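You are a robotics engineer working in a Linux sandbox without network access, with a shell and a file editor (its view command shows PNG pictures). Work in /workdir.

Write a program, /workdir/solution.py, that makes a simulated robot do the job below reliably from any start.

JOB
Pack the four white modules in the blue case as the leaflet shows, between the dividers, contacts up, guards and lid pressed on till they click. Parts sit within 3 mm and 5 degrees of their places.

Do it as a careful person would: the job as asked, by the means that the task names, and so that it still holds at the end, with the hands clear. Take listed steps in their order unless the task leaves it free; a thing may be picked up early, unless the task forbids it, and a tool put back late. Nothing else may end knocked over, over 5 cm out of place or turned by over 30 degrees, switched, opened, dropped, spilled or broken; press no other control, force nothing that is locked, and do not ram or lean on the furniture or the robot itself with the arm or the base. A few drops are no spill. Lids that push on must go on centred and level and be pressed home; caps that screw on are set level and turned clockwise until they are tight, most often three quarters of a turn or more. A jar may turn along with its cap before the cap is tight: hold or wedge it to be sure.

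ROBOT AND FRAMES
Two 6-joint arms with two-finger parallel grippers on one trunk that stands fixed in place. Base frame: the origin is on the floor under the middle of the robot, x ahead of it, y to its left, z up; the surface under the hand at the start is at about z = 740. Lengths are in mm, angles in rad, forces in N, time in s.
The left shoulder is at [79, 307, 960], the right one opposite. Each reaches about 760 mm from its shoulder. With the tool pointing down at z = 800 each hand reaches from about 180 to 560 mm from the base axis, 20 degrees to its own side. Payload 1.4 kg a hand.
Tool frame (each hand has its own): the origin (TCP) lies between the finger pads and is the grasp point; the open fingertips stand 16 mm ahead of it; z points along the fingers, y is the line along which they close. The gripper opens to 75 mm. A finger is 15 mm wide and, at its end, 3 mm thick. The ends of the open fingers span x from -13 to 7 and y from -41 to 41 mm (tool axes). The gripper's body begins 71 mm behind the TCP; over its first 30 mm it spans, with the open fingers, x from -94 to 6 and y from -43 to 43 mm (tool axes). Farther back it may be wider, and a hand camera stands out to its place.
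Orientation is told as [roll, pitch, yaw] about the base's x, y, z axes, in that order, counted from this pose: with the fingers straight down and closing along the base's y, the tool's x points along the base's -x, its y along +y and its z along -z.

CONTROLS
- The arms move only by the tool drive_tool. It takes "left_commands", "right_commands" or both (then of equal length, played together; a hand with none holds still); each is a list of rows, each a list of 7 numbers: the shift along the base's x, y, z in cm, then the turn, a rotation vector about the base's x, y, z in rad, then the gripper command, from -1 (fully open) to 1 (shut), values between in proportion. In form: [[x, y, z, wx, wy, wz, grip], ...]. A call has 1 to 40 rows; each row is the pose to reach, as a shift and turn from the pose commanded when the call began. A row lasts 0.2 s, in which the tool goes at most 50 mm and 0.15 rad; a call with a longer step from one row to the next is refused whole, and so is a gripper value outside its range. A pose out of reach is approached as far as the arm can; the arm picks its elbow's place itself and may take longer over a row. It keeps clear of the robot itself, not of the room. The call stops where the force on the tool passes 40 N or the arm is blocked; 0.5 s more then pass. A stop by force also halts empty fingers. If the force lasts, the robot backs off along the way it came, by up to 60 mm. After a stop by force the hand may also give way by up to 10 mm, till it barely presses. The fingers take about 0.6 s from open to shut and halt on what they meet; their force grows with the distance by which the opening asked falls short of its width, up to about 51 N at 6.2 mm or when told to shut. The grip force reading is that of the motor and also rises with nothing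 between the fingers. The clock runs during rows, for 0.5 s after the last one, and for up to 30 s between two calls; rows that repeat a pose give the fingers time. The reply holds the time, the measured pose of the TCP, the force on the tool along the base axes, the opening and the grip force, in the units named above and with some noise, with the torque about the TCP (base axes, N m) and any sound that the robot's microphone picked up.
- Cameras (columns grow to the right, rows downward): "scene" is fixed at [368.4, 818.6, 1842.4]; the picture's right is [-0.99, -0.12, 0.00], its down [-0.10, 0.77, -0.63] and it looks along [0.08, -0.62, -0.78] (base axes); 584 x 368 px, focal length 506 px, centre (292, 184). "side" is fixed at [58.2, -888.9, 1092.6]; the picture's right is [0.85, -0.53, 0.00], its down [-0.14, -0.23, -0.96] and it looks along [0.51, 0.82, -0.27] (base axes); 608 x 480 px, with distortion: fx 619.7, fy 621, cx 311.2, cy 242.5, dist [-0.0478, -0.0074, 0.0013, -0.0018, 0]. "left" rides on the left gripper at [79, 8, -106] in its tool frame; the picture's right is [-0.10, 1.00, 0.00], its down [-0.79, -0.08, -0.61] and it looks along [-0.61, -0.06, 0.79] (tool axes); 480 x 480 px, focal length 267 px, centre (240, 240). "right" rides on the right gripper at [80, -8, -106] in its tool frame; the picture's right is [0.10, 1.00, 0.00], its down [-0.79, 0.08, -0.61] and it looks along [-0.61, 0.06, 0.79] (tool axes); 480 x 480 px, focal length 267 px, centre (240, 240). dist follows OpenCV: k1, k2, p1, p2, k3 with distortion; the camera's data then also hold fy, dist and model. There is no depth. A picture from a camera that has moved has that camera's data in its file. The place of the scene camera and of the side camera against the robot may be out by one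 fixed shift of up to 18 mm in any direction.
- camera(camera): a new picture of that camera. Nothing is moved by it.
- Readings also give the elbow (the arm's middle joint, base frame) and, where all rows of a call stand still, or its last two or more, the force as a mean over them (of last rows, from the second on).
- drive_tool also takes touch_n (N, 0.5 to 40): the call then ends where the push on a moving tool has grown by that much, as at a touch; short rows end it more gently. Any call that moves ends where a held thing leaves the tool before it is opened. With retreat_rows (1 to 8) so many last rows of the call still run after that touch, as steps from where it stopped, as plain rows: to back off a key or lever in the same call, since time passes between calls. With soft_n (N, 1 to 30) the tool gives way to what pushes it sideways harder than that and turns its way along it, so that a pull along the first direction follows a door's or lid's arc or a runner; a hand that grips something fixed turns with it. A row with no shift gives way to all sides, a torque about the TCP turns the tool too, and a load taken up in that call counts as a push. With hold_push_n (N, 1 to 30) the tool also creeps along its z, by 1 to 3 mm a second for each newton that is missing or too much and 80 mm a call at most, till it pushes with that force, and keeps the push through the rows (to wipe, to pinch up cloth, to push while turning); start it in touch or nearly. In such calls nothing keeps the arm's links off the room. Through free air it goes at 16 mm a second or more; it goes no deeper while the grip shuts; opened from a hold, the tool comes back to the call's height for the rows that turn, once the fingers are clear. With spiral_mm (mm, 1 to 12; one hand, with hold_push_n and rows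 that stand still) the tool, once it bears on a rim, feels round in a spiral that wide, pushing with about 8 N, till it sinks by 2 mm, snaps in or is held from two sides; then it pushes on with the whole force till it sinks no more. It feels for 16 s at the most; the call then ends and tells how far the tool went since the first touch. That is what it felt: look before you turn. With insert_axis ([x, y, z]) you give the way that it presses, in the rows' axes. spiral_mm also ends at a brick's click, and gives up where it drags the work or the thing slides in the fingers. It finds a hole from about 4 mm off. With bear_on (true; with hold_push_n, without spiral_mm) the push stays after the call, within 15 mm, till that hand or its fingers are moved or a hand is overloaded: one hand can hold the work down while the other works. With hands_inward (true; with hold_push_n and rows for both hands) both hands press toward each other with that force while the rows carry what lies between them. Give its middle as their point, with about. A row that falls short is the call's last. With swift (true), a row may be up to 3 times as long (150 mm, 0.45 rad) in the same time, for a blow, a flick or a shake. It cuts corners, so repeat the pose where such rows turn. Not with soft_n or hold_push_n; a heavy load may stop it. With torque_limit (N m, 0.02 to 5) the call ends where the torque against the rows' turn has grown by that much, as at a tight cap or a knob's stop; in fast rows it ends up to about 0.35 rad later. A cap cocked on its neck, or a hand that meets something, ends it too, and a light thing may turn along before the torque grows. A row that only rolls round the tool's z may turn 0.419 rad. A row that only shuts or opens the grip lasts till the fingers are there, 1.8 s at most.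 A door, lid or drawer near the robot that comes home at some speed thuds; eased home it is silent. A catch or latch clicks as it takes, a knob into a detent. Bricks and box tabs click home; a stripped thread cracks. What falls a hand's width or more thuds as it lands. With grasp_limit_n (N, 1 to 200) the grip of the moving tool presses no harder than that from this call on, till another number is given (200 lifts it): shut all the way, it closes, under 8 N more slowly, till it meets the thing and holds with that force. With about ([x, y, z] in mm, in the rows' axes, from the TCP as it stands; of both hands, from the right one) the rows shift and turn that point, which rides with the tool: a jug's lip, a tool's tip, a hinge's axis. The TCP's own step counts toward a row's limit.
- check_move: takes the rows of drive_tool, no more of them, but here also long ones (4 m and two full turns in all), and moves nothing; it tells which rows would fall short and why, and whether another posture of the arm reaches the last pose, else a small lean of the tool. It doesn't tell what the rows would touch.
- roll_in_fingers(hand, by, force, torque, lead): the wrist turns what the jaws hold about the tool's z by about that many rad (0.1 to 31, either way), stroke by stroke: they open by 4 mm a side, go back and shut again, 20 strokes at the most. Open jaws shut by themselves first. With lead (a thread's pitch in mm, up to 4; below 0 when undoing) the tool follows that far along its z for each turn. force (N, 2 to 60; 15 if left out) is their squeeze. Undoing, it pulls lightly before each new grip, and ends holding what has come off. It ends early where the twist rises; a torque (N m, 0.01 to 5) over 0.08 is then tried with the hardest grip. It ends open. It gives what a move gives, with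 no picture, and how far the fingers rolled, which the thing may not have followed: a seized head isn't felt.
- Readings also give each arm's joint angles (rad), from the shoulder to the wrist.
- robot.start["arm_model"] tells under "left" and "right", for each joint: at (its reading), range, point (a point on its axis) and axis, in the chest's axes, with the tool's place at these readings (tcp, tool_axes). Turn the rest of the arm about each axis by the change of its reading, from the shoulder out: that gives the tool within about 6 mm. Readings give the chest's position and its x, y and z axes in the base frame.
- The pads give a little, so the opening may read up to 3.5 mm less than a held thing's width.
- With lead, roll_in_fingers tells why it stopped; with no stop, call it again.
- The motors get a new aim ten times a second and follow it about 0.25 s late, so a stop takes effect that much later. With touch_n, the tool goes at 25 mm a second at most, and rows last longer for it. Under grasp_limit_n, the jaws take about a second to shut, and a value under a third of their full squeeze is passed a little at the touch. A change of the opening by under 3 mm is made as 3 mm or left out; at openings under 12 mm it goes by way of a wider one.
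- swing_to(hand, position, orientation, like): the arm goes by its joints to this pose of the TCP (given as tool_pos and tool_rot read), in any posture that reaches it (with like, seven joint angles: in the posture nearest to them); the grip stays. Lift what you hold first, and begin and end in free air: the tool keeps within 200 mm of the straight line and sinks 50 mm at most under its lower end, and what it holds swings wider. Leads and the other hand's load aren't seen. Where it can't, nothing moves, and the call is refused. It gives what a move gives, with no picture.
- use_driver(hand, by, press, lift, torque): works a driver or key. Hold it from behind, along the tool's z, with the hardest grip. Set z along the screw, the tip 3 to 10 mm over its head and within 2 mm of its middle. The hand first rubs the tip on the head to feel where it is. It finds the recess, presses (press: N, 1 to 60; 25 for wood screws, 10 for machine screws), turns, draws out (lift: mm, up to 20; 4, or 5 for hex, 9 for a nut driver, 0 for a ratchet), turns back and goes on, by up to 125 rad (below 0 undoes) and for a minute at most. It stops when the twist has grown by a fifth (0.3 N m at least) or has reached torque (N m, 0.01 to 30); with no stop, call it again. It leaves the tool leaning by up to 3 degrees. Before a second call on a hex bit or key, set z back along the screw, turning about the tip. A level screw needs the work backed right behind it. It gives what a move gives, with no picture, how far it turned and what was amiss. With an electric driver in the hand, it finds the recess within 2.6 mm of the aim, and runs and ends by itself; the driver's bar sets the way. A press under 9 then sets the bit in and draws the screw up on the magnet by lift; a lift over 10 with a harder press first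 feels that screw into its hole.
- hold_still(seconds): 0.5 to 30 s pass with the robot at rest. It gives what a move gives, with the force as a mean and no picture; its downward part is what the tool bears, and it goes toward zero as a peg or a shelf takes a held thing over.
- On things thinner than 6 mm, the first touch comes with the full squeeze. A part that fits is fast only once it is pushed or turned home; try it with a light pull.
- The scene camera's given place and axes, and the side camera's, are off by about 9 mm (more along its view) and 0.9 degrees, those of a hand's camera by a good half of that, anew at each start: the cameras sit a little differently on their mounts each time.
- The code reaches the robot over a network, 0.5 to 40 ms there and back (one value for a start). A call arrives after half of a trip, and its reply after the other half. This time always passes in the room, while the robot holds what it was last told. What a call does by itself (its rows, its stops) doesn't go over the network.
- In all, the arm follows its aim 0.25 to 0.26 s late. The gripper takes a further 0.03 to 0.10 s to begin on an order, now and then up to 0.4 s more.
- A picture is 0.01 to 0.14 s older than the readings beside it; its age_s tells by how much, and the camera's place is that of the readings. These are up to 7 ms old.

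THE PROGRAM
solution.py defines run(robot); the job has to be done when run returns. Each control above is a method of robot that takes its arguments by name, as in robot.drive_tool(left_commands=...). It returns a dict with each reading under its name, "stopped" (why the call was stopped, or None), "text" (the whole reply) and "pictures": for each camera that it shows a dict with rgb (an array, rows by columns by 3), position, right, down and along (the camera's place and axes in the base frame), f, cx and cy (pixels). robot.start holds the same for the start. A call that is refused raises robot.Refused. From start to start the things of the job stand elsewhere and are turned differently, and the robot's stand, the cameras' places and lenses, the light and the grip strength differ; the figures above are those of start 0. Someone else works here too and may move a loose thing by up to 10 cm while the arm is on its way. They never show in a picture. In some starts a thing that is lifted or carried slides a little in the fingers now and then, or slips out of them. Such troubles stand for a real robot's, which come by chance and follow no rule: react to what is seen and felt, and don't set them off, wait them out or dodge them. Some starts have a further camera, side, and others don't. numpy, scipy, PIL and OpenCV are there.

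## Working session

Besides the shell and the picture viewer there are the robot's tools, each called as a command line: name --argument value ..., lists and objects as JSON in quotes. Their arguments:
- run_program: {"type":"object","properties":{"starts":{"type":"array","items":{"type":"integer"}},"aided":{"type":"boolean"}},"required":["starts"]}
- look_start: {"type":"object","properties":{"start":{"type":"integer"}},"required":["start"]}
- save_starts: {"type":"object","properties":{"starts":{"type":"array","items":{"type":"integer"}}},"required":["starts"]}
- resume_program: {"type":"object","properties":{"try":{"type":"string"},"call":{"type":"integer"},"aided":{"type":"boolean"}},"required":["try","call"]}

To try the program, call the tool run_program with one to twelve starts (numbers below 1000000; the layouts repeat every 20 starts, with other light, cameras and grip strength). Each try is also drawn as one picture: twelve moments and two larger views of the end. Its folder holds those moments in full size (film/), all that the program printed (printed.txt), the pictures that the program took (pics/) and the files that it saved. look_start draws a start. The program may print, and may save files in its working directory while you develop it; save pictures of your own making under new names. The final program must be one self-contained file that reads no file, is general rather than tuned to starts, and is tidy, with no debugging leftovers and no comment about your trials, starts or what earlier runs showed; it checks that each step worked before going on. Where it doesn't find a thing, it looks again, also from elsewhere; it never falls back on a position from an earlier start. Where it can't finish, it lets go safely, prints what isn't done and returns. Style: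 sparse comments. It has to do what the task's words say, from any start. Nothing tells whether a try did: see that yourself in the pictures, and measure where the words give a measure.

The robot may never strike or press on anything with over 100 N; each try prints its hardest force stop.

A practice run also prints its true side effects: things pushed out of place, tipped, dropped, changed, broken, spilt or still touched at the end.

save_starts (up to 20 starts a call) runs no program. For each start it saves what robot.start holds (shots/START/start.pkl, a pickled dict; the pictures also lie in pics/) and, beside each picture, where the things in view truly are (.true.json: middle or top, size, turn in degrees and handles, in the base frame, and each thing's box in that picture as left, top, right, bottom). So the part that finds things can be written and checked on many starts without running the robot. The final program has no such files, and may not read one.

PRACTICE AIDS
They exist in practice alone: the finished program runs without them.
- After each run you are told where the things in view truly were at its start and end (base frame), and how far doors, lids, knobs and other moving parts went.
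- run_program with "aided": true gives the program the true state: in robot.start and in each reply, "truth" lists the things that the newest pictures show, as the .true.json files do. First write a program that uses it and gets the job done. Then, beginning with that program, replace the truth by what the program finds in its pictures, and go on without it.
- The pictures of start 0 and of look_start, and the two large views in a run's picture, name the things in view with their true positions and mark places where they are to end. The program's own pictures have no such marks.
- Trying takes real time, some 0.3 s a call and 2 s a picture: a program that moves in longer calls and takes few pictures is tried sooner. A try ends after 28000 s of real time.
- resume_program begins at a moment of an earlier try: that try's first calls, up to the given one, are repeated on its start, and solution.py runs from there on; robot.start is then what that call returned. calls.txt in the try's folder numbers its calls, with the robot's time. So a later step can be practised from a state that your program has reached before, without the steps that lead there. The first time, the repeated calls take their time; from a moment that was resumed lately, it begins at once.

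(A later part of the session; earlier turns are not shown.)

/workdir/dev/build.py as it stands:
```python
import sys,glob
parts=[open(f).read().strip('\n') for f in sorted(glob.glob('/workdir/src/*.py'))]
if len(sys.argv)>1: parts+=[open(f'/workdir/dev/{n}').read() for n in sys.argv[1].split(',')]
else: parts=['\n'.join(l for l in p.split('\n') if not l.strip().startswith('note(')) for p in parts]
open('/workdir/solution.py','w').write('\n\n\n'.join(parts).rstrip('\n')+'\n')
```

run_program --starts '[237,233,240,238,243]' --aided true

```text
start 237: the program ran to its end; ended at 780 s after 381 calls; force stops 0; side effects: none; picture: runs/041_start237/film.png
truly, at the start (base frame, mm): transit case middle [505.0, -142.0, 764.0], turned -100.0 degrees; long divider middle [545.0, 130.0, 771.0], turned -90.0 degrees; long divider middle [590.0, 130.0, 771.0], turned -90.0 degrees; cross divider middle [500.0, 130.0, 771.0], turned -90.0 degrees; white module middle [321.0, -250.0, 772.0], turned 15.0 degrees; white module middle [381.0, -363.0, 772.0], turned -33.0 degrees; white module middle [386.0, -470.0, 772.0], turned -1.0 degrees; white module middle [442.0, -578.0, 772.0], turned 6.0 degrees; contact guard middle [327.0, -89.0, 746.0], turned 33.0 degrees; contact guard middle [351.0, 21.0, 746.0], turned 0.0 degrees; contact guard middle [338.0, 174.0, 746.0], turned 2.0 degrees; contact guard middle [371.0, 256.0, 746.0], turned -173.0 degrees; case lid middle [616.0, -412.0, 773.0], turned -99.0 degrees
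truly, at the end (base frame, mm): transit case middle [505.0, -142.0, 764.0], turned -100.0 degrees; long divider middle [545.0, 130.0, 771.0], turned -90.0 degrees; long divider middle [590.0, 130.0, 771.0], turned -90.0 degrees; cross divider middle [500.0, 130.0, 771.0], turned -90.0 degrees; white module middle [307.0, -250.0, 772.0], turned -123.0 degrees; white module middle [408.0, -346.0, 772.0], turned 37.0 degrees; white module middle [333.0, -451.0, 772.0], turned 61.0 degrees; white module middle [442.0, -578.0, 772.0], turned 6.0 degrees; contact guard middle [327.0, -89.0, 746.0], turned 33.0 degrees; contact guard middle [351.0, 21.0, 746.0], turned 0.0 degrees; contact guard middle [338.0, 174.0, 746.0], turned 2.0 degrees; contact guard middle [371.0, 256.0, 746.0], turned -173.0 degrees; case lid middle [616.0, -412.0, 773.0], turned -99.0 degrees
0 calls 120 [ 298. -253.  740.]
1 calls 94 [ 398. -350.  740.]
2 calls 81 [ 323. -454.  740.]

start 233: the program ran to its end; ended at 429 s after 214 calls; force stops 0; side effects: none; picture: runs/041_start233/film.png
truly, at the start (base frame, mm): transit case middle [545.0, -39.0, 764.0], turned -107.0 degrees; long divider middle [545.0, 230.0, 771.0], turned -90.0 degrees; long divider middle [590.0, 230.0, 771.0], turned -90.0 degrees; cross divider middle [500.0, 230.0, 771.0], turned -90.0 degrees; white module middle [406.0, -229.0, 772.0], turned -5.0 degrees; white module middle [401.0, -294.0, 772.0], turned -12.0 degrees; white module middle [393.0, -376.0, 772.0], turned 0.0 degrees; white module middle [393.0, -459.0, 772.0], turned 23.0 degrees; contact guard middle [403.0, 29.0, 746.0], turned 17.0 degrees; contact guard middle [313.0, 92.0, 746.0], turned 12.0 degrees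; contact guard middle [416.0, 144.0, 746.0], turned 0.0 degrees; contact guard middle [501.0, 343.0, 746.0], turned -105.0 degrees; case lid middle [587.0, -329.0, 773.0], turned -92.0 degrees
truly, at the end (base frame, mm): transit case middle [545.0, -39.0, 764.0], turned -107.0 degrees; long divider middle [545.0, 230.0, 771.0], turned -90.0 degrees; long divider middle [590.0, 230.0, 771.0], turned -90.0 degrees; cross divider middle [500.0, 230.0, 771.0], turned -90.0 degrees; white module middle [328.0, -186.0, 772.0], turned -68.0 degrees; white module middle [415.0, -248.0, 756.0], turned -15.0 degrees; white module middle [393.0, -376.0, 772.0], turned 0.0 degrees; white module middle [393.0, -459.0, 772.0], turned 23.0 degrees; contact guard middle [403.0, 29.0, 746.0], turned 17.0 degrees; contact guard middle [313.0, 92.0, 746.0], turned 12.0 degrees; contact guard middle [416.0, 144.0, 746.0], turned 0.0 degrees; contact guard middle [501.0, 343.0, 746.0], turned -105.0 degrees; case lid middle [587.0, -329.0, 773.0], turned -92.0 degrees
0 calls 143 [ 320. -188.  740.]
FAILED the right arm did not get to its aim

start 240: the program ran to its end; ended at 688 s after 335 calls; force stops 0; side effects: none; picture: runs/041_start240/film.png
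truly, at the start (base frame, mm): transit case middle [572.0, -127.0, 764.0], turned -23.0 degrees; long divider middle [595.0, 180.0, 771.0], turned -90.0 degrees; long divider middle [640.0, 180.0, 771.0], turned -90.0 degrees; cross divider middle [550.0, 180.0, 771.0], turned -90.0 degrees; white module middle [418.0, -283.0, 772.0], turned 10.0 degrees; white module middle [461.0, -351.0, 772.0], turned -2.0 degrees; white module middle [453.0, -411.0, 772.0], turned -12.0 degrees; white module middle [453.0, -525.0, 772.0], turned 14.0 degrees; contact guard middle [510.0, 27.0, 746.0], turned 35.0 degrees; contact guard middle [407.0, 44.0, 746.0], turned 127.0 degrees; contact guard middle [370.0, 199.0, 746.0], turned -29.0 degrees; contact guard middle [401.0, 320.0, 746.0], turned 12.0 degrees; case lid middle [612.0, -422.0, 773.0], turned -97.0 degrees
truly, at the end (base frame, mm): transit case middle [572.0, -127.0, 764.0], turned -23.0 degrees; long divider middle [595.0, 180.0, 771.0], turned -90.0 degrees; long divider middle [640.0, 180.0, 771.0], turned -90.0 degrees; cross divider middle [550.0, 180.0, 771.0], turned -90.0 degrees; white module middle [372.0, -247.0, 772.0], turned 55.0 degrees; white module middle [480.0, -661.0, 772.0], turned -177.0 degrees; white module middle [457.0, -383.0, 772.0], turned 77.0 degrees; white module middle [453.0, -525.0, 772.0], turned 14.0 degrees; contact guard middle [510.0, 27.0, 746.0], turned 35.0 degrees; contact guard middle [407.0, 44.0, 746.0], turned 127.0 degrees; contact guard middle [370.0, 199.0, 746.0], turned -29.0 degrees; contact guard middle [401.0, 320.0, 746.0], turned 12.0 degrees; case lid middle [612.0, -422.0, 773.0], turned -97.0 degrees
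0 calls 91 [ 358. -250.  740.]
1 calls 84 [ 460. -669.  740.]
2 calls 81 [ 441. -389.  740.]

start 238: the program ran to its end; ended at 628 s after 305 calls; force stops 0; side effects: none; picture: runs/041_start238/film.png
truly, at the start (base frame, mm): transit case middle [581.0, -82.0, 764.0], turned -161.0 degrees; long divider middle [595.0, 180.0, 771.0], turned -90.0 degrees; long divider middle [640.0, 180.0, 771.0], turned -90.0 degrees; cross divider middle [550.0, 180.0, 771.0], turned -90.0 degrees; white module middle [387.0, -217.0, 772.0], turned -2.0 degrees; white module middle [385.0, -335.0, 772.0], turned -35.0 degrees; white module middle [433.0, -415.0, 772.0], turned -7.0 degrees; white module middle [393.0, -494.0, 772.0], turned -24.0 degrees; contact guard middle [399.0, -44.0, 746.0], turned -34.0 degrees; contact guard middle [381.0, 33.0, 746.0], turned 26.0 degrees; contact guard middle [387.0, 149.0, 746.0], turned -4.0 degrees; contact guard middle [462.0, 285.0, 746.0], turned 168.0 degrees; case lid middle [624.0, -341.0, 773.0], turned -97.0 degrees
truly, at the end (base frame, mm): transit case middle [581.0, -82.0, 764.0], turned -161.0 degrees; long divider middle [595.0, 180.0, 771.0], turned -90.0 degrees; long divider middle [640.0, 180.0, 771.0], turned -90.0 degrees; cross divider middle [550.0, 180.0, 771.0], turned -90.0 degrees; white module middle [381.0, -641.0, 772.0], turned -139.0 degrees; white module middle [365.0, -266.0, 772.0], turned 52.0 degrees; white module middle [453.0, -402.0, 772.0], turned 75.0 degrees; white module middle [393.0, -494.0, 772.0], turned -24.0 degrees; contact guard middle [399.0, -44.0, 746.0], turned -34.0 degrees; contact guard middle [381.0, 33.0, 746.0], turned 26.0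 degrees; contact guard middle [387.0, 149.0, 746.0], turned -4.0 degrees; contact guard middle [462.0, 285.0, 746.0], turned 168.0 degrees; case lid middle [624.0, -341.0, 773.0], turned -97.0 degrees
0 calls 83 [ 362. -647.  740.]
1 calls 79 [ 355. -270.  740.]
2 calls 59 [ 439. -408.  740.]

start 243: the program ran to its end; ended at 929 s after 463 calls; force stops 0; side effects: none; picture: runs/041_start243/film.png
truly, at the start (base frame, mm): transit case middle [505.0, -176.0, 764.0], turned 91.0 degrees; long divider middle [545.0, 130.0, 771.0], turned -90.0 degrees; long divider middle [590.0, 130.0, 771.0], turned -90.0 degrees; cross divider middle [500.0, 130.0, 771.0], turned -90.0 degrees; white module middle [368.0, -222.0, 772.0], turned 9.0 degrees; white module middle [336.0, -285.0, 772.0], turned -2.0 degrees; white module middle [368.0, -369.0, 772.0], turned 14.0 degrees; white module middle [352.0, -542.0, 772.0], turned 8.0 degrees; contact guard middle [380.0, 12.0, 746.0], turned 135.0 degrees; contact guard middle [351.0, 114.0, 746.0], turned 8.0 degrees; contact guard middle [435.0, 167.0, 746.0], turned 160.0 degrees; contact guard middle [508.0, 287.0, 746.0], turned 35.0 degrees; case lid middle [573.0, -468.0, 773.0], turned -106.0 degrees
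truly, at the end (base frame, mm): transit case middle [505.0, -176.0, 764.0], turned 91.0 degrees; long divider middle [545.0, 130.0, 771.0], turned -90.0 degrees; long divider middle [590.0, 130.0, 771.0], turned -90.0 degrees; cross divider middle [500.0, 130.0, 771.0], turned -90.0 degrees; white module middle [335.0, -158.0, 772.0], turned -64.0 degrees; white module middle [458.0, -642.0, 772.0], turned 4.0 degrees; white module middle [348.0, -301.0, 772.0], turned 46.0 degrees; white module middle [352.0, -542.0, 772.0], turned 8.0 degrees; contact guard middle [380.0, 12.0, 746.0], turned 135.0 degrees; contact guard middle [351.0, 114.0, 746.0], turned 8.0 degrees; contact guard middle [435.0, 167.0, 746.0], turned 160.0 degrees; contact guard middle [508.0, 287.0, 746.0], turned 35.0 degrees; case lid middle [573.0, -468.0, 773.0], turned -106.0 degrees
0 calls 139 [ 333. -149.  740.]
1 calls 144 [ 471. -630.  740.]
2 calls 86 [ 351. -292.  740.]
```

```bash
cd /workdir && for s in 237 233 240 238 243; do echo "== $s"; grep -v "pick error" runs/041_start$s/notes.txt | grep -v " stance \| contacts " | cut -c1-170; done
```

```text
== 237
49 TIPPED [ 342. -690.] -1.77
53 TURN 0 0 right [ 341.21 -684.38] [ 302. -230.] [ 0.  0. -1.]
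82 TURN 0 2 right [ 297.84 -230.07] [ 302. -670.] [-0.53  0.   -0.85]
107   miss 107 r mo52/94 
111 TURN 2 2 right [ 301.58 -666.99] [ 302. -250.] [ 0.  0. -1.]
140 TURN 2 3 right [ 297.47 -250.27] [ 302. -250.] [-0.64  0.   -0.77]
188 TIPPED [ 302. -630.] -1.36
206 TURN 0 2 right [ 287.56 -636.26] [ 422. -390.] [ 0.64  0.   -0.77]
230 TURN 2 2 right [ 426.81 -384.8 ] [ 442. -390.] [ 0.  0. -1.]
258 TURN 2 3 right [ 441.   -387.77] [ 402. -350.] [-0.64  0.   -0.77]
298 TIPPED [ 302. -490.] -0.61
302 TURN 0 0 right [ 294.   -503.82] [ 322. -470.] [ 0.  0. -1.]
328 TURN 0 2 right [ 320.89 -466.19] [ 302. -670.] [ 0.64 -0.   -0.77]
353 TURN 2 3 right [ 303.94 -671.76] [ 322. -450.] [-0.64  0.   -0.77]
381 real 690.39 cpu 98.60
== 233
46 TIPPED [ 302. -150.] 0.29
50 TURN 0 0 right [ 299.11 -135.21] [ 362. -170.] [ 0.  0. -1.]
77 TURN 0 2 right [ 360.16 -173.67] [ 302. -610.] [ 0.64 -0.   -0.77]
90   miss 90 r mo44/92 
104 TURN 2 3 right [ 307.36 -619.38] [ 322. -190.] [-0.64  0.   -0.77]
130 FLIP
134 TURN 1 2 right [ 318.91 -189.55] [ 342. -610.] [-0.64  0.   -0.77]
159 TURN 2 3 right [ 338.8  -612.69] [ 322. -190.] [-0.64  0.   -0.77]
201 STOPPED stopped in row 10 (right hand): the held thing left the tool; the commanded pose is now the measured one
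201 FAILED the right arm did not get to its aim
204   miss 204 r mo0/86 
213   miss 213 r mo3/113 
214 real 378.42 cpu 46.63
== 240
22   miss 22 l mo54/76 0.77
45 TIPPED [ 362. -690.] -1.48
49 TURN 0 2 right [ 351.07 -687.89] [ 362. -250.] [ 0.64  0.   -0.77]
80 TURN 2 2 right [ 359.42 -251.44] [ 362. -250.] [ 0.  0. -1.]
108 TURN 2 3 right [ 360.15 -252.02] [ 362. -250.] [-0.64  0.   -0.77]
152 TIPPED [ 442. -690.] -2.62
156 TURN 0 2 right [ 433.49 -675.41] [ 362. -630.] [-0.64  0.   -0.77]
181 TURN 2 2 right [ 362.68 -629.94] [ 362. -630.] [ 0.  0. -1.]
210 TURN 2 3 right [ 362.2  -627.11] [ 462. -670.] [-0.64  0.   -0.77]
252 TIPPED [ 422. -390.] -1.45
256 TURN 0 0 right [ 405.52 -390.97] [ 442. -390.] [ 0.  0. -1.]
282 TURN 0 2 right [ 440.1  -387.26] [ 442. -390.] [-0.64  0.   -0.77]
309 TURN 2 3 right [ 442.16 -388.18] [ 442. -390.] [-0.64  0.   -0.77]
335 real 604.82 cpu 82.95
== 238
49 TIPPED [ 379. -190.] 0.36
53 TURN 0 2 right [ 384.93 -205.02] [ 379. -190.] [ 0.53  0.   -0.85]
77 TURN 2 2 right [ 380.22 -187.3 ] [ 359. -210.] [ 0.  0. -1.]
104 TURN 2 3 right [ 355.01 -208.41] [ 359. -650.] [-0.64  0.   -0.77]
148 TIPPED [ 359. -270.] 0.45
152 TURN 0 2 right [ 367.51 -283.12] [ 359. -270.] [ 0.64  0.   -0.77]
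176 TURN 2 2 right [ 355.47 -271.89] [ 359. -270.] [ 0.  0. -1.]
202 TURN 2 3 right [ 356.04 -271.01] [ 359. -270.] [-0.64  0.   -0.77]
244 TIPPED [ 439. -390.] -1.95
248 TURN 0 2 right [ 437.81 -392.59] [ 439. -410.] [-0.64  0.   -0.77]
276 TURN 2 3 right [ 436.69 -410.72] [ 439. -410.] [-0.64  0.   -0.77]
305 real 564.20 cpu 85.37
== 243
24   miss 24 r mo54/93 0.77
28   miss 28 r mo34/81 
28   miss 28 r mo45/104 0.77
30   miss 30 r mo57/75 0.77
53 TIPPED [ 313. -150.] 1.24
59 TURN 0 2 right [ 292.44 -145.65] [ 313. -150.] [ 0.64  0.   -0.77]
84 TURN 2 2 right [ 312.83 -148.09] [ 313. -150.] [ 0.  0. -1.]
111 TURN 2 3 right [ 308.89 -151.68] [ 313. -150.] [-0.64  0.   -0.77]
135 FLIP
139 TURN 1 2 right [ 308.8  -154.31] [ 313. -150.] [-0.64  0.   -0.77]
167 TURN 2 3 right [ 311.99 -147.87] [ 333. -150.] [-0.64  0.   -0.77]
211 TIPPED [ 453. -670.] -2.20
215 TURN 0 0 right [ 440.05 -659.26] [ 313. -690.] [ 0.14  0.07 -0.99]
243 TURN 0 0 right [ 312.54 -688.08] [ 353. -650.] [ 0.  0. -1.]
270 TURN 0 2 right [ 352.29 -648.76] [ 373. -690.] [ 0.53 -0.   -0.85]
302 TURN 2 2 right [ 372.7  -689.31] [ 293. -690.] [-0.   -0.07 -1.  ]
325 TURN 2 3 right [ 290.82 -688.83] [ 473. -630.] [-0.64  0.   -0.77]
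342   miss 342 r li133/251 
375 TIPPED [ 313. -310.] 0.42
379 TURN 0 0 right [ 318.87 -315.63] [ 313. -390.] [ 0.  0. -1.]
405 TURN 0 2 right [ 309.53 -390.97] [ 373. -370.] [ 0.64 -0.   -0.77]
436 TURN 2 3 right [ 372.2  -371.22] [ 353. -290.] [-0.64  0.   -0.77]
463 real 812.77 cpu 109.46
```

View /workdir/runs/041_start243/film.png

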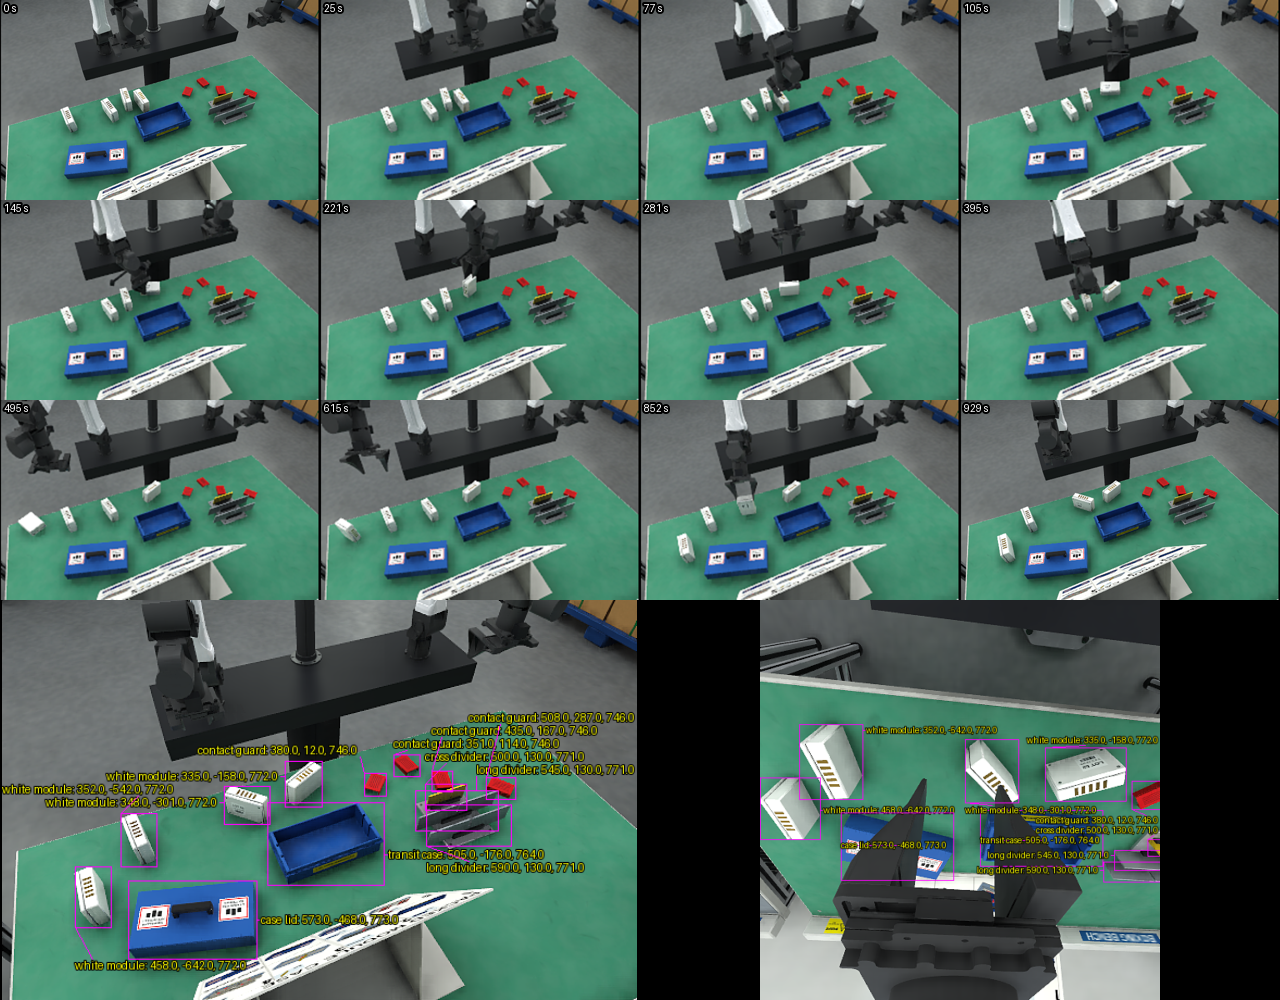

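```bash
cd /workdir && ls runs/041_start243/film | head -30; grep " contacts \| stance " runs/041_start243/notes.txt | cut -c1-100 | head -90; cat dev/near.py
```

```text
00_0s.png
01_25s.png
02_77s.png
03_105s.png
04_145s.png
05_221s.png
06_281s.png
07_395s.png
08_495s.png
09_615s.png
10_852s.png
11_929s.png
55 stance 0 [ 684.55 -101.31] 50 74
55 stance 1 [ 294.21 -145.53] 129 136
55 stance 1 [717.69 -78.04] 40 65
55 stance 1 [ 705.73 -165.58] 42 96
55 stance 2 [ 277.31 -160.66] 46 112
82 contacts 0 1.1413634 0.7680557 0.33
135 contacts 64.10 1.0118899 0.99258876 0.89
190 contacts 64.10 0.7941899 0.79102844 0.87
213 stance 0 [ 428.13 -649.61] 104 135
213 stance 1 [ 441.35 -659.  ] 141 142
213 stance 2 [ 407.12 -648.77] 29 146
213 contacts 64.10 0.82907146 0.7493903 0.58
241 contacts 64.10 0.89565647 0.7622035 0.53
268 contacts 0 1.062599 0.96364164 0.53
353 contacts 64.10 0.80930495 0.8080984 0.70
377 stance 0 [ 313.37 -312.55] 69 114
377 stance 1 [ 318.25 -316.33] 150 152
377 stance 1 [702.06 -94.52] 48 69
377 stance 2 [ 294.11 -304.84] 43 124
377 contacts 0 1.0403377 0.94525176 0.41
377 contacts 64.10 0.76280224 0.7569196 0.87
405 contacts 64.10 0.8358401 0.73024327 0.41
405 contacts 64.10 0.7672611 0.75943965 0.88
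434 contacts 0 1.2661666 0.9956587 0.36
436 contacts 0 1.2538028 0.9854974 0.32
436 contacts 64.10 0.8068718 0.7992527 0.70
459 contacts 64.10 0.78072464 0.7767627 0.78
459 contacts 64.10 0.7758235 0.7678141 0.87
import sys,glob
from PIL import Image,ImageDraw
rows=[]
for spec in sys.argv[1:]:
    run,call=spec.split(':');call=int(call)
    C=[l.split() for l in open(f'/workdir/runs/{run}/calls.txt')];cams=[int(c[0]) for c in C if c[-1]=='camera']
    P=[p for p in sorted(glob.glob(f'/workdir/runs/{run}/pics/*.png'),key=lambda p:int(p.split('/')[-1].split('_')[0])) if not p.split('/')[-1].startswith('000')]
    k=sum(c<call for c in cams);print(run,len(cams),len(P),' '.join(c[0]+':'+c[1]+c[3][0] for c in C[call-14:call+6]))
    rows.append([(cams[i],P[i]) for i in range(k-2,k+3)])
S=300;W=Image.new('RGB',(5*S,len(rows)*S))
for j,r in enumerate(rows):
    for i,(c,p) in enumerate(r):
        im=Image.open(p).convert('RGB').resize((S,S));ImageDraw.Draw(im).text((4,4),f'{sys.argv[1+j]} call {c} '+p.split('_')[-1][:-4],fill=(255,255,0));W.paste(im,(i*S,j*S))
W.save('/workdir/view/a.png')
```

```bash
cd /workdir && grep -H "DROPPED\|SLIPPED\|left the tool" runs/0[2-4]*/notes.txt | cut -c1-170 | head -70; python3 dev/build.py rec.py
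```

```text
runs/020_start19/notes.txt:55 STOPPED stopped in row 1 (left hand): the held thing left the tool; the commanded pose is now the measured one
runs/020_start19/notes.txt:55 DROPPED guard [479.89 409.35 741.95]
runs/020_start58/notes.txt:159 STOPPED stopped in row 2 (left hand): the held thing left the tool; the commanded pose is now the measured one
runs/020_start58/notes.txt:159 DROPPED long divider [601.4  168.7  765.12]
runs/021_start58/notes.txt:66 STOPPED stopped in row 4 (left hand): the held thing left the tool; the commanded pose is now the measured one
runs/021_start58/notes.txt:66 DROPPED long divider [657.22 167.54 773.3 ]
runs/022_start61/notes.txt:81 DROPPED long divider [673.44 187.   917.59]
runs/022_start62/notes.txt:43 DROPPED long divider [619.24 226.62 907.67]
runs/022_start65/notes.txt:69 DROPPED long divider [656.69 126.67 880.71]
runs/022_start76/notes.txt:81 DROPPED long divider [660.79 167.03 864.3 ]
runs/022_start78/notes.txt:83 DROPPED long divider [659.88 173.02 850.85]
runs/022_start79/notes.txt:65 STOPPED stopped in row 4 (left hand): the held thing left the tool; the commanded pose is now the measured one
runs/022_start79/notes.txt:65 DROPPED long divider [708.04 164.94 812.01]
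runs/023_start65/notes.txt:101 STOPPED stopped in row 4 (left hand): the held thing left the tool; the commanded pose is now the measured one
runs/023_start65/notes.txt:102 STOPPED stopped (left hand): the held thing left the tool; the commanded pose is now the measured one
runs/023_start76/notes.txt:109 STOPPED stopped in row 4 (left hand): the held thing left the tool; the commanded pose is now the measured one
runs/023_start78/notes.txt:132 STOPPED stopped in row 3 (left hand): the held thing left the tool; the commanded pose is now the measured one
runs/023_start79/notes.txt:87 STOPPED stopped in row 4 (left hand): the held thing left the tool; the commanded pose is now the measured one
runs/023_start79/notes.txt:126 STOPPED stopped in row 2 (left hand): the held thing left the tool; the commanded pose is now the measured one
runs/024_start85/notes.txt:79 STOPPED stopped in row 4 (left hand): the held thing left the tool; the commanded pose is now the measured one
runs/024_start96/notes.txt:46 STOPPED stopped in row 4 (left hand): the held thing left the tool; the commanded pose is now the measured one
runs/024_start96/notes.txt:173 STOPPED stopped in row 4 (left hand): the held thing left the tool; the commanded pose is now the measured one
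runs/024_start96/notes.txt:204 STOPPED stopped in row 3 (left hand): the held thing left the tool; the commanded pose is now the measured one
runs/025_start114/notes.txt:43 STOPPED stopped in row 4 (left hand): the held thing left the tool; the commanded pose is now the measured one
runs/029_start149/notes.txt:336 STOPPED stopped in row 7 (right hand): the held thing left the tool; the commanded pose is now the measured one
runs/029_start149/notes.txt:338 DROPPED module [ 314.8  -506.19  789.92]
runs/029_start156/notes.txt:101 STOPPED stopped in row 2 (left hand): the held thing left the tool; the commanded pose is now the measured one
runs/029_start156/notes.txt:101 DROPPED long divider [684.32 152.63 789.49]
runs/030_start156/notes.txt:63 STOPPED stopped in row 4 (left hand): the held thing left the tool; the commanded pose is now the measured one
runs/031_start163/notes.txt:157 STOPPED stopped in row 4 (left hand): the held thing left the tool; the commanded pose is now the measured one
runs/031_start163/notes.txt:157 DROPPED long divider [360.01  -3.82 767.09]
runs/031_start168/notes.txt:1333 STOPPED stopped in row 7 (right hand): the held thing left the tool; the commanded pose is now the measured one
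runs/031_start168/notes.txt:1335 DROPPED module [ 400.37 -247.32  788.83]
runs/035_start200/notes.txt:42 STOPPED stopped in row 8 (left hand): the held thing left the tool; the commanded pose is now the measured one
runs/035_start200/notes.txt:42 DROPPED guard [399.96  40.22 799.31]
runs/035_start219/notes.txt:480 STOPPED stopped in row 25 (right hand): the held thing left the tool; the commanded pose is now the measured one
runs/035_start219/notes.txt:481 DROPPED module [ 473.72 -162.03  836.15]
runs/035_start219/notes.txt:719 STOPPED stopped in row 10 (right hand): the held thing left the tool; the commanded pose is now the measured one
runs/035_start219/notes.txt:720 DROPPED lid [ 494.   -451.76  810.71]
runs/036_start214/notes.txt:120 STOPPED stopped in row 4 (left hand): the held thing left the tool; the commanded pose is now the measured one
runs/036_start225/notes.txt:60 STOPPED stopped in row 8 (right hand): the held thing left the tool; the commanded pose is now the measured one
runs/036_start225/notes.txt:61 DROPPED guard [ 360.24 -108.1   796.94]
runs/040_start237/notes.txt:114 STOPPED stopped in row 40 (left hand): the held thing left the tool; the commanded pose is now the measured one
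runs/040_start237/notes.txt:114 DROPPED module [327.07 360.28 864.55]
runs/040_start238/notes.txt:258 STOPPED stopped in row 34 (right hand): the held thing left the tool; the commanded pose is now the measured one
runs/040_start238/notes.txt:259 DROPPED module [402.73 186.53 877.6 ]
runs/041_start233/notes.txt:201 STOPPED stopped in row 10 (right hand): the held thing left the tool; the commanded pose is now the measured one
```

run_program --starts '[237,233]'

```text
start 237: the program ran to its end; ended at 1068 s after 696 calls; force stops 0; side effects: none; picture: runs/042_start237/film.png
truly, at the start (base frame, mm): transit case middle [505.0, -142.0, 764.0], turned -100.0 degrees; long divider middle [545.0, 130.0, 771.0], turned -90.0 degrees; long divider middle [590.0, 130.0, 771.0], turned -90.0 degrees; cross divider middle [500.0, 130.0, 771.0], turned -90.0 degrees; white module middle [321.0, -250.0, 772.0], turned 15.0 degrees; white module middle [381.0, -363.0, 772.0], turned -33.0 degrees; white module middle [386.0, -470.0, 772.0], turned -1.0 degrees; white module middle [442.0, -578.0, 772.0], turned 6.0 degrees; contact guard middle [327.0, -89.0, 746.0], turned 33.0 degrees; contact guard middle [351.0, 21.0, 746.0], turned 0.0 degrees; contact guard middle [338.0, 174.0, 746.0], turned 2.0 degrees; contact guard middle [371.0, 256.0, 746.0], turned -173.0 degrees; case lid middle [616.0, -412.0, 773.0], turned -99.0 degrees
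truly, at the end (base frame, mm): transit case middle [355.0, -24.0, 764.0], turned -89.0 degrees; long divider middle [369.0, -23.0, 767.0], turned 91.0 degrees; long divider middle [341.0, -24.0, 767.0], turned 90.0 degrees; cross divider middle [355.0, -23.0, 767.0], turned 0.0 degrees; white module middle [387.0, -73.0, 776.0], turned 91.0 degrees; white module middle [322.0, 27.0, 776.0], turned 90.0 degrees; white module middle [386.0, 26.0, 776.0], turned 91.0 degrees; contact guard middle [322.0, 27.0, 805.0], turned -90.0 degrees; contact guard middle [322.0, -72.0, 805.0], turned -90.0 degrees; contact guard middle [386.0, 26.0, 805.0], turned -89.0 degrees; contact guard middle [387.0, -73.0, 805.0], turned 90.0 degrees; case lid middle [355.0, -24.0, 812.0], turned -90.0 degrees
The case is packed and its lid has clicked.

start 233: the program ran to its end; ended at 365 s after 175 calls; force stops 1, the hardest at 40 N; side effects: wp case on the floor; picture: runs/042_start233/film.png
truly, at the start (base frame, mm): transit case middle [545.0, -39.0, 764.0], turned -107.0 degrees; long divider middle [545.0, 230.0, 771.0], turned -90.0 degrees; long divider middle [590.0, 230.0, 771.0], turned -90.0 degrees; cross divider middle [500.0, 230.0, 771.0], turned -90.0 degrees; white module middle [406.0, -229.0, 772.0], turned -5.0 degrees; white module middle [401.0, -294.0, 772.0], turned -12.0 degrees; white module middle [393.0, -376.0, 772.0], turned 0.0 degrees; white module middle [393.0, -459.0, 772.0], turned 23.0 degrees; contact guard middle [403.0, 29.0, 746.0], turned 17.0 degrees; contact guard middle [313.0, 92.0, 746.0], turned 12.0 degrees; contact guard middle [416.0, 144.0, 746.0], turned 0.0 degrees; contact guard middle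 [501.0, 343.0, 746.0], turned -105.0 degrees; case lid middle [587.0, -329.0, 773.0], turned -92.0 degrees
truly, at the end (base frame, mm): transit case middle [-308.0, -582.0, 24.0], turned 90.0 degrees; long divider middle [545.0, 230.0, 771.0], turned -90.0 degrees; long divider middle [590.0, 230.0, 771.0], turned -90.0 degrees; cross divider middle [500.0, 230.0, 771.0], turned -90.0 degrees; white module middle [406.0, -229.0, 772.0], turned -5.0 degrees; white module middle [401.0, -285.0, 772.0], turned -20.0 degrees; white module middle [440.0, -385.0, 772.0], turned -1.0 degrees; white module middle [393.0, -460.0, 772.0], turned 23.0 degrees; contact guard middle [351.0, 387.0, 746.0], turned 17.0 degrees; contact guard middle [366.0, 268.0, 746.0], turned -6.0 degrees; contact guard middle [416.0, 144.0, 746.0], turned 0.0 degrees; contact guard middle [501.0, 343.0, 746.0], turned -105.0 degrees; case lid middle [587.0, -329.0, 773.0], turned -92.0 degrees
Stopped: a case cannot be found. Not packed: 2 x long divider, 1 x cross divider, 4 x module, 4 x guard, 1 x lid
```

```bash
cd /workdir; cut -c1-200 runs/042_start233/notes.txt; sed -n 75,135p runs/042_start233/calls.txt; grep -n "DROPPED\|TURN\|MISHAP\|STOPPED\|FLIP" runs/042_start237/notes.txt | cut -c1-150
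```

```text
34 SLIDE right [[541.3  -40.97   1.28] [443.15 -42.99   1.42] [345.   -45.     1.57]] [guard guard]
34 ASIDE guard left [307.31  91.89] [362. 270.] [0. 0. 0.]
48 pick error [-0.57 -0.48 -0.73  0.    0.   -0.  ] 2.00
59 SLIDE right [[540.36 -40.08   1.28] [442.68 -42.54   1.42] [345.   -45.     1.57]] [guard]
59 ASIDE guard left [396.45  28.61] [362. 390.] [0. 0. 0.]
61   miss 61 l gu0/82 
63 MISHAP the guard is not where it was
65 SLIDE right [[538.97 -37.35   1.28] [441.98 -31.18   1.35] [345.   -25.     1.42]] [guard]
65 ASIDE guard left [306.89  73.74] [342. 390.] [0. 0. 0.]
76 pick error [-0.92 -0.61 -0.04  0.    0.   -0.01] 1.95
86 SLIDE right [[538.89 -37.38   1.28] [441.95 -31.19   1.35] [345.   -25.     1.42]] []
95 STOPPED stopped in row 2 (right hand): the force on the tool passed its limit at 40 N (the readings are from after the stop); the commanded pose is now the measured one
95 MISHAP the right arm did not get to its aim
101 SLIDE right [[537.53 -38.97   1.28] [441.27 -41.99   1.43] [345.   -45.     1.57]] []
102 TEXT heard: thud, thud
103   miss 103 r ca0/224 
105 MISHAP the case is not where it was
109   miss 109 r mo57/90 
109 stance 0 [ 434.82 -388.13] 135 136
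109 stance 1 [722.87  56.53] 27 78
109 stance 1 [ 436.13 -398.94] 42 135
109 stance 1 [ 703.7  -137.62] 35 77
109 stance 2 [ 414.71 -380.57] 26 119
171 MISHAP a case cannot be found
175 real 328.28 cpu 84.49
75 136.8 s drive_tool
76 137.7 s drive_tool
77 146.3 s drive_tool
78 147.7 s drive_tool
79 147.7 s camera
80 149.6 s drive_tool
81 150.7 s drive_tool
82 151.9 s drive_tool
83 153.0 s drive_tool
84 154.2 s drive_tool
85 155.9 s drive_tool
86 155.9 s camera
87 162.1 s drive_tool
88 162.2 s camera
89 164.3 s drive_tool
90 164.3 s camera
91 166.4 s drive_tool
92 167.5 s drive_tool
93 168.7 s drive_tool
94 169.8 s drive_tool
95 171.4 s drive_tool
96 172.9 s drive_tool
97 173.7 s swing_to
98 178.3 s drive_tool
99 179.8 s drive_tool
100 180.6 s swing_to
101 186.5 s drive_tool
102 192.3 s drive_tool
103 192.3 s camera
104 195.5 s drive_tool
105 195.5 s camera
106 201.6 s drive_tool
107 202.9 s drive_tool
108 206.1 s drive_tool
109 206.1 s camera
110 217.9 s drive_tool
111 217.9 s camera
112 223.5 s drive_tool
113 223.6 s camera
114 230.5 s drive_tool
115 230.6 s camera
116 233.3 s drive_tool
117 233.4 s camera
118 239.9 s drive_tool
119 240.0 s camera
120 246.0 s drive_tool
121 246.1 s camera
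122 248.4 s drive_tool
123 248.5 s camera
124 253.3 s drive_tool
125 253.3 s camera
126 260.1 s drive_tool
127 260.1 s camera
128 263.9 s drive_tool
129 263.9 s camera
130 266.4 s drive_tool
131 266.4 s camera
132 272.5 s drive_tool
133 272.5 s camera
134 275.6 s drive_tool
135 275.6 s camera
7:65 STOPPED stopped in row 40 (left hand): the held thing left the tool; the commanded pose is now the measured one
8:65 MISHAP the left arm did not get to its aim
9:66 DROPPED guard [420.93 390.97 788.45]
167:617 MISHAP the right arm cannot reach its aim
```

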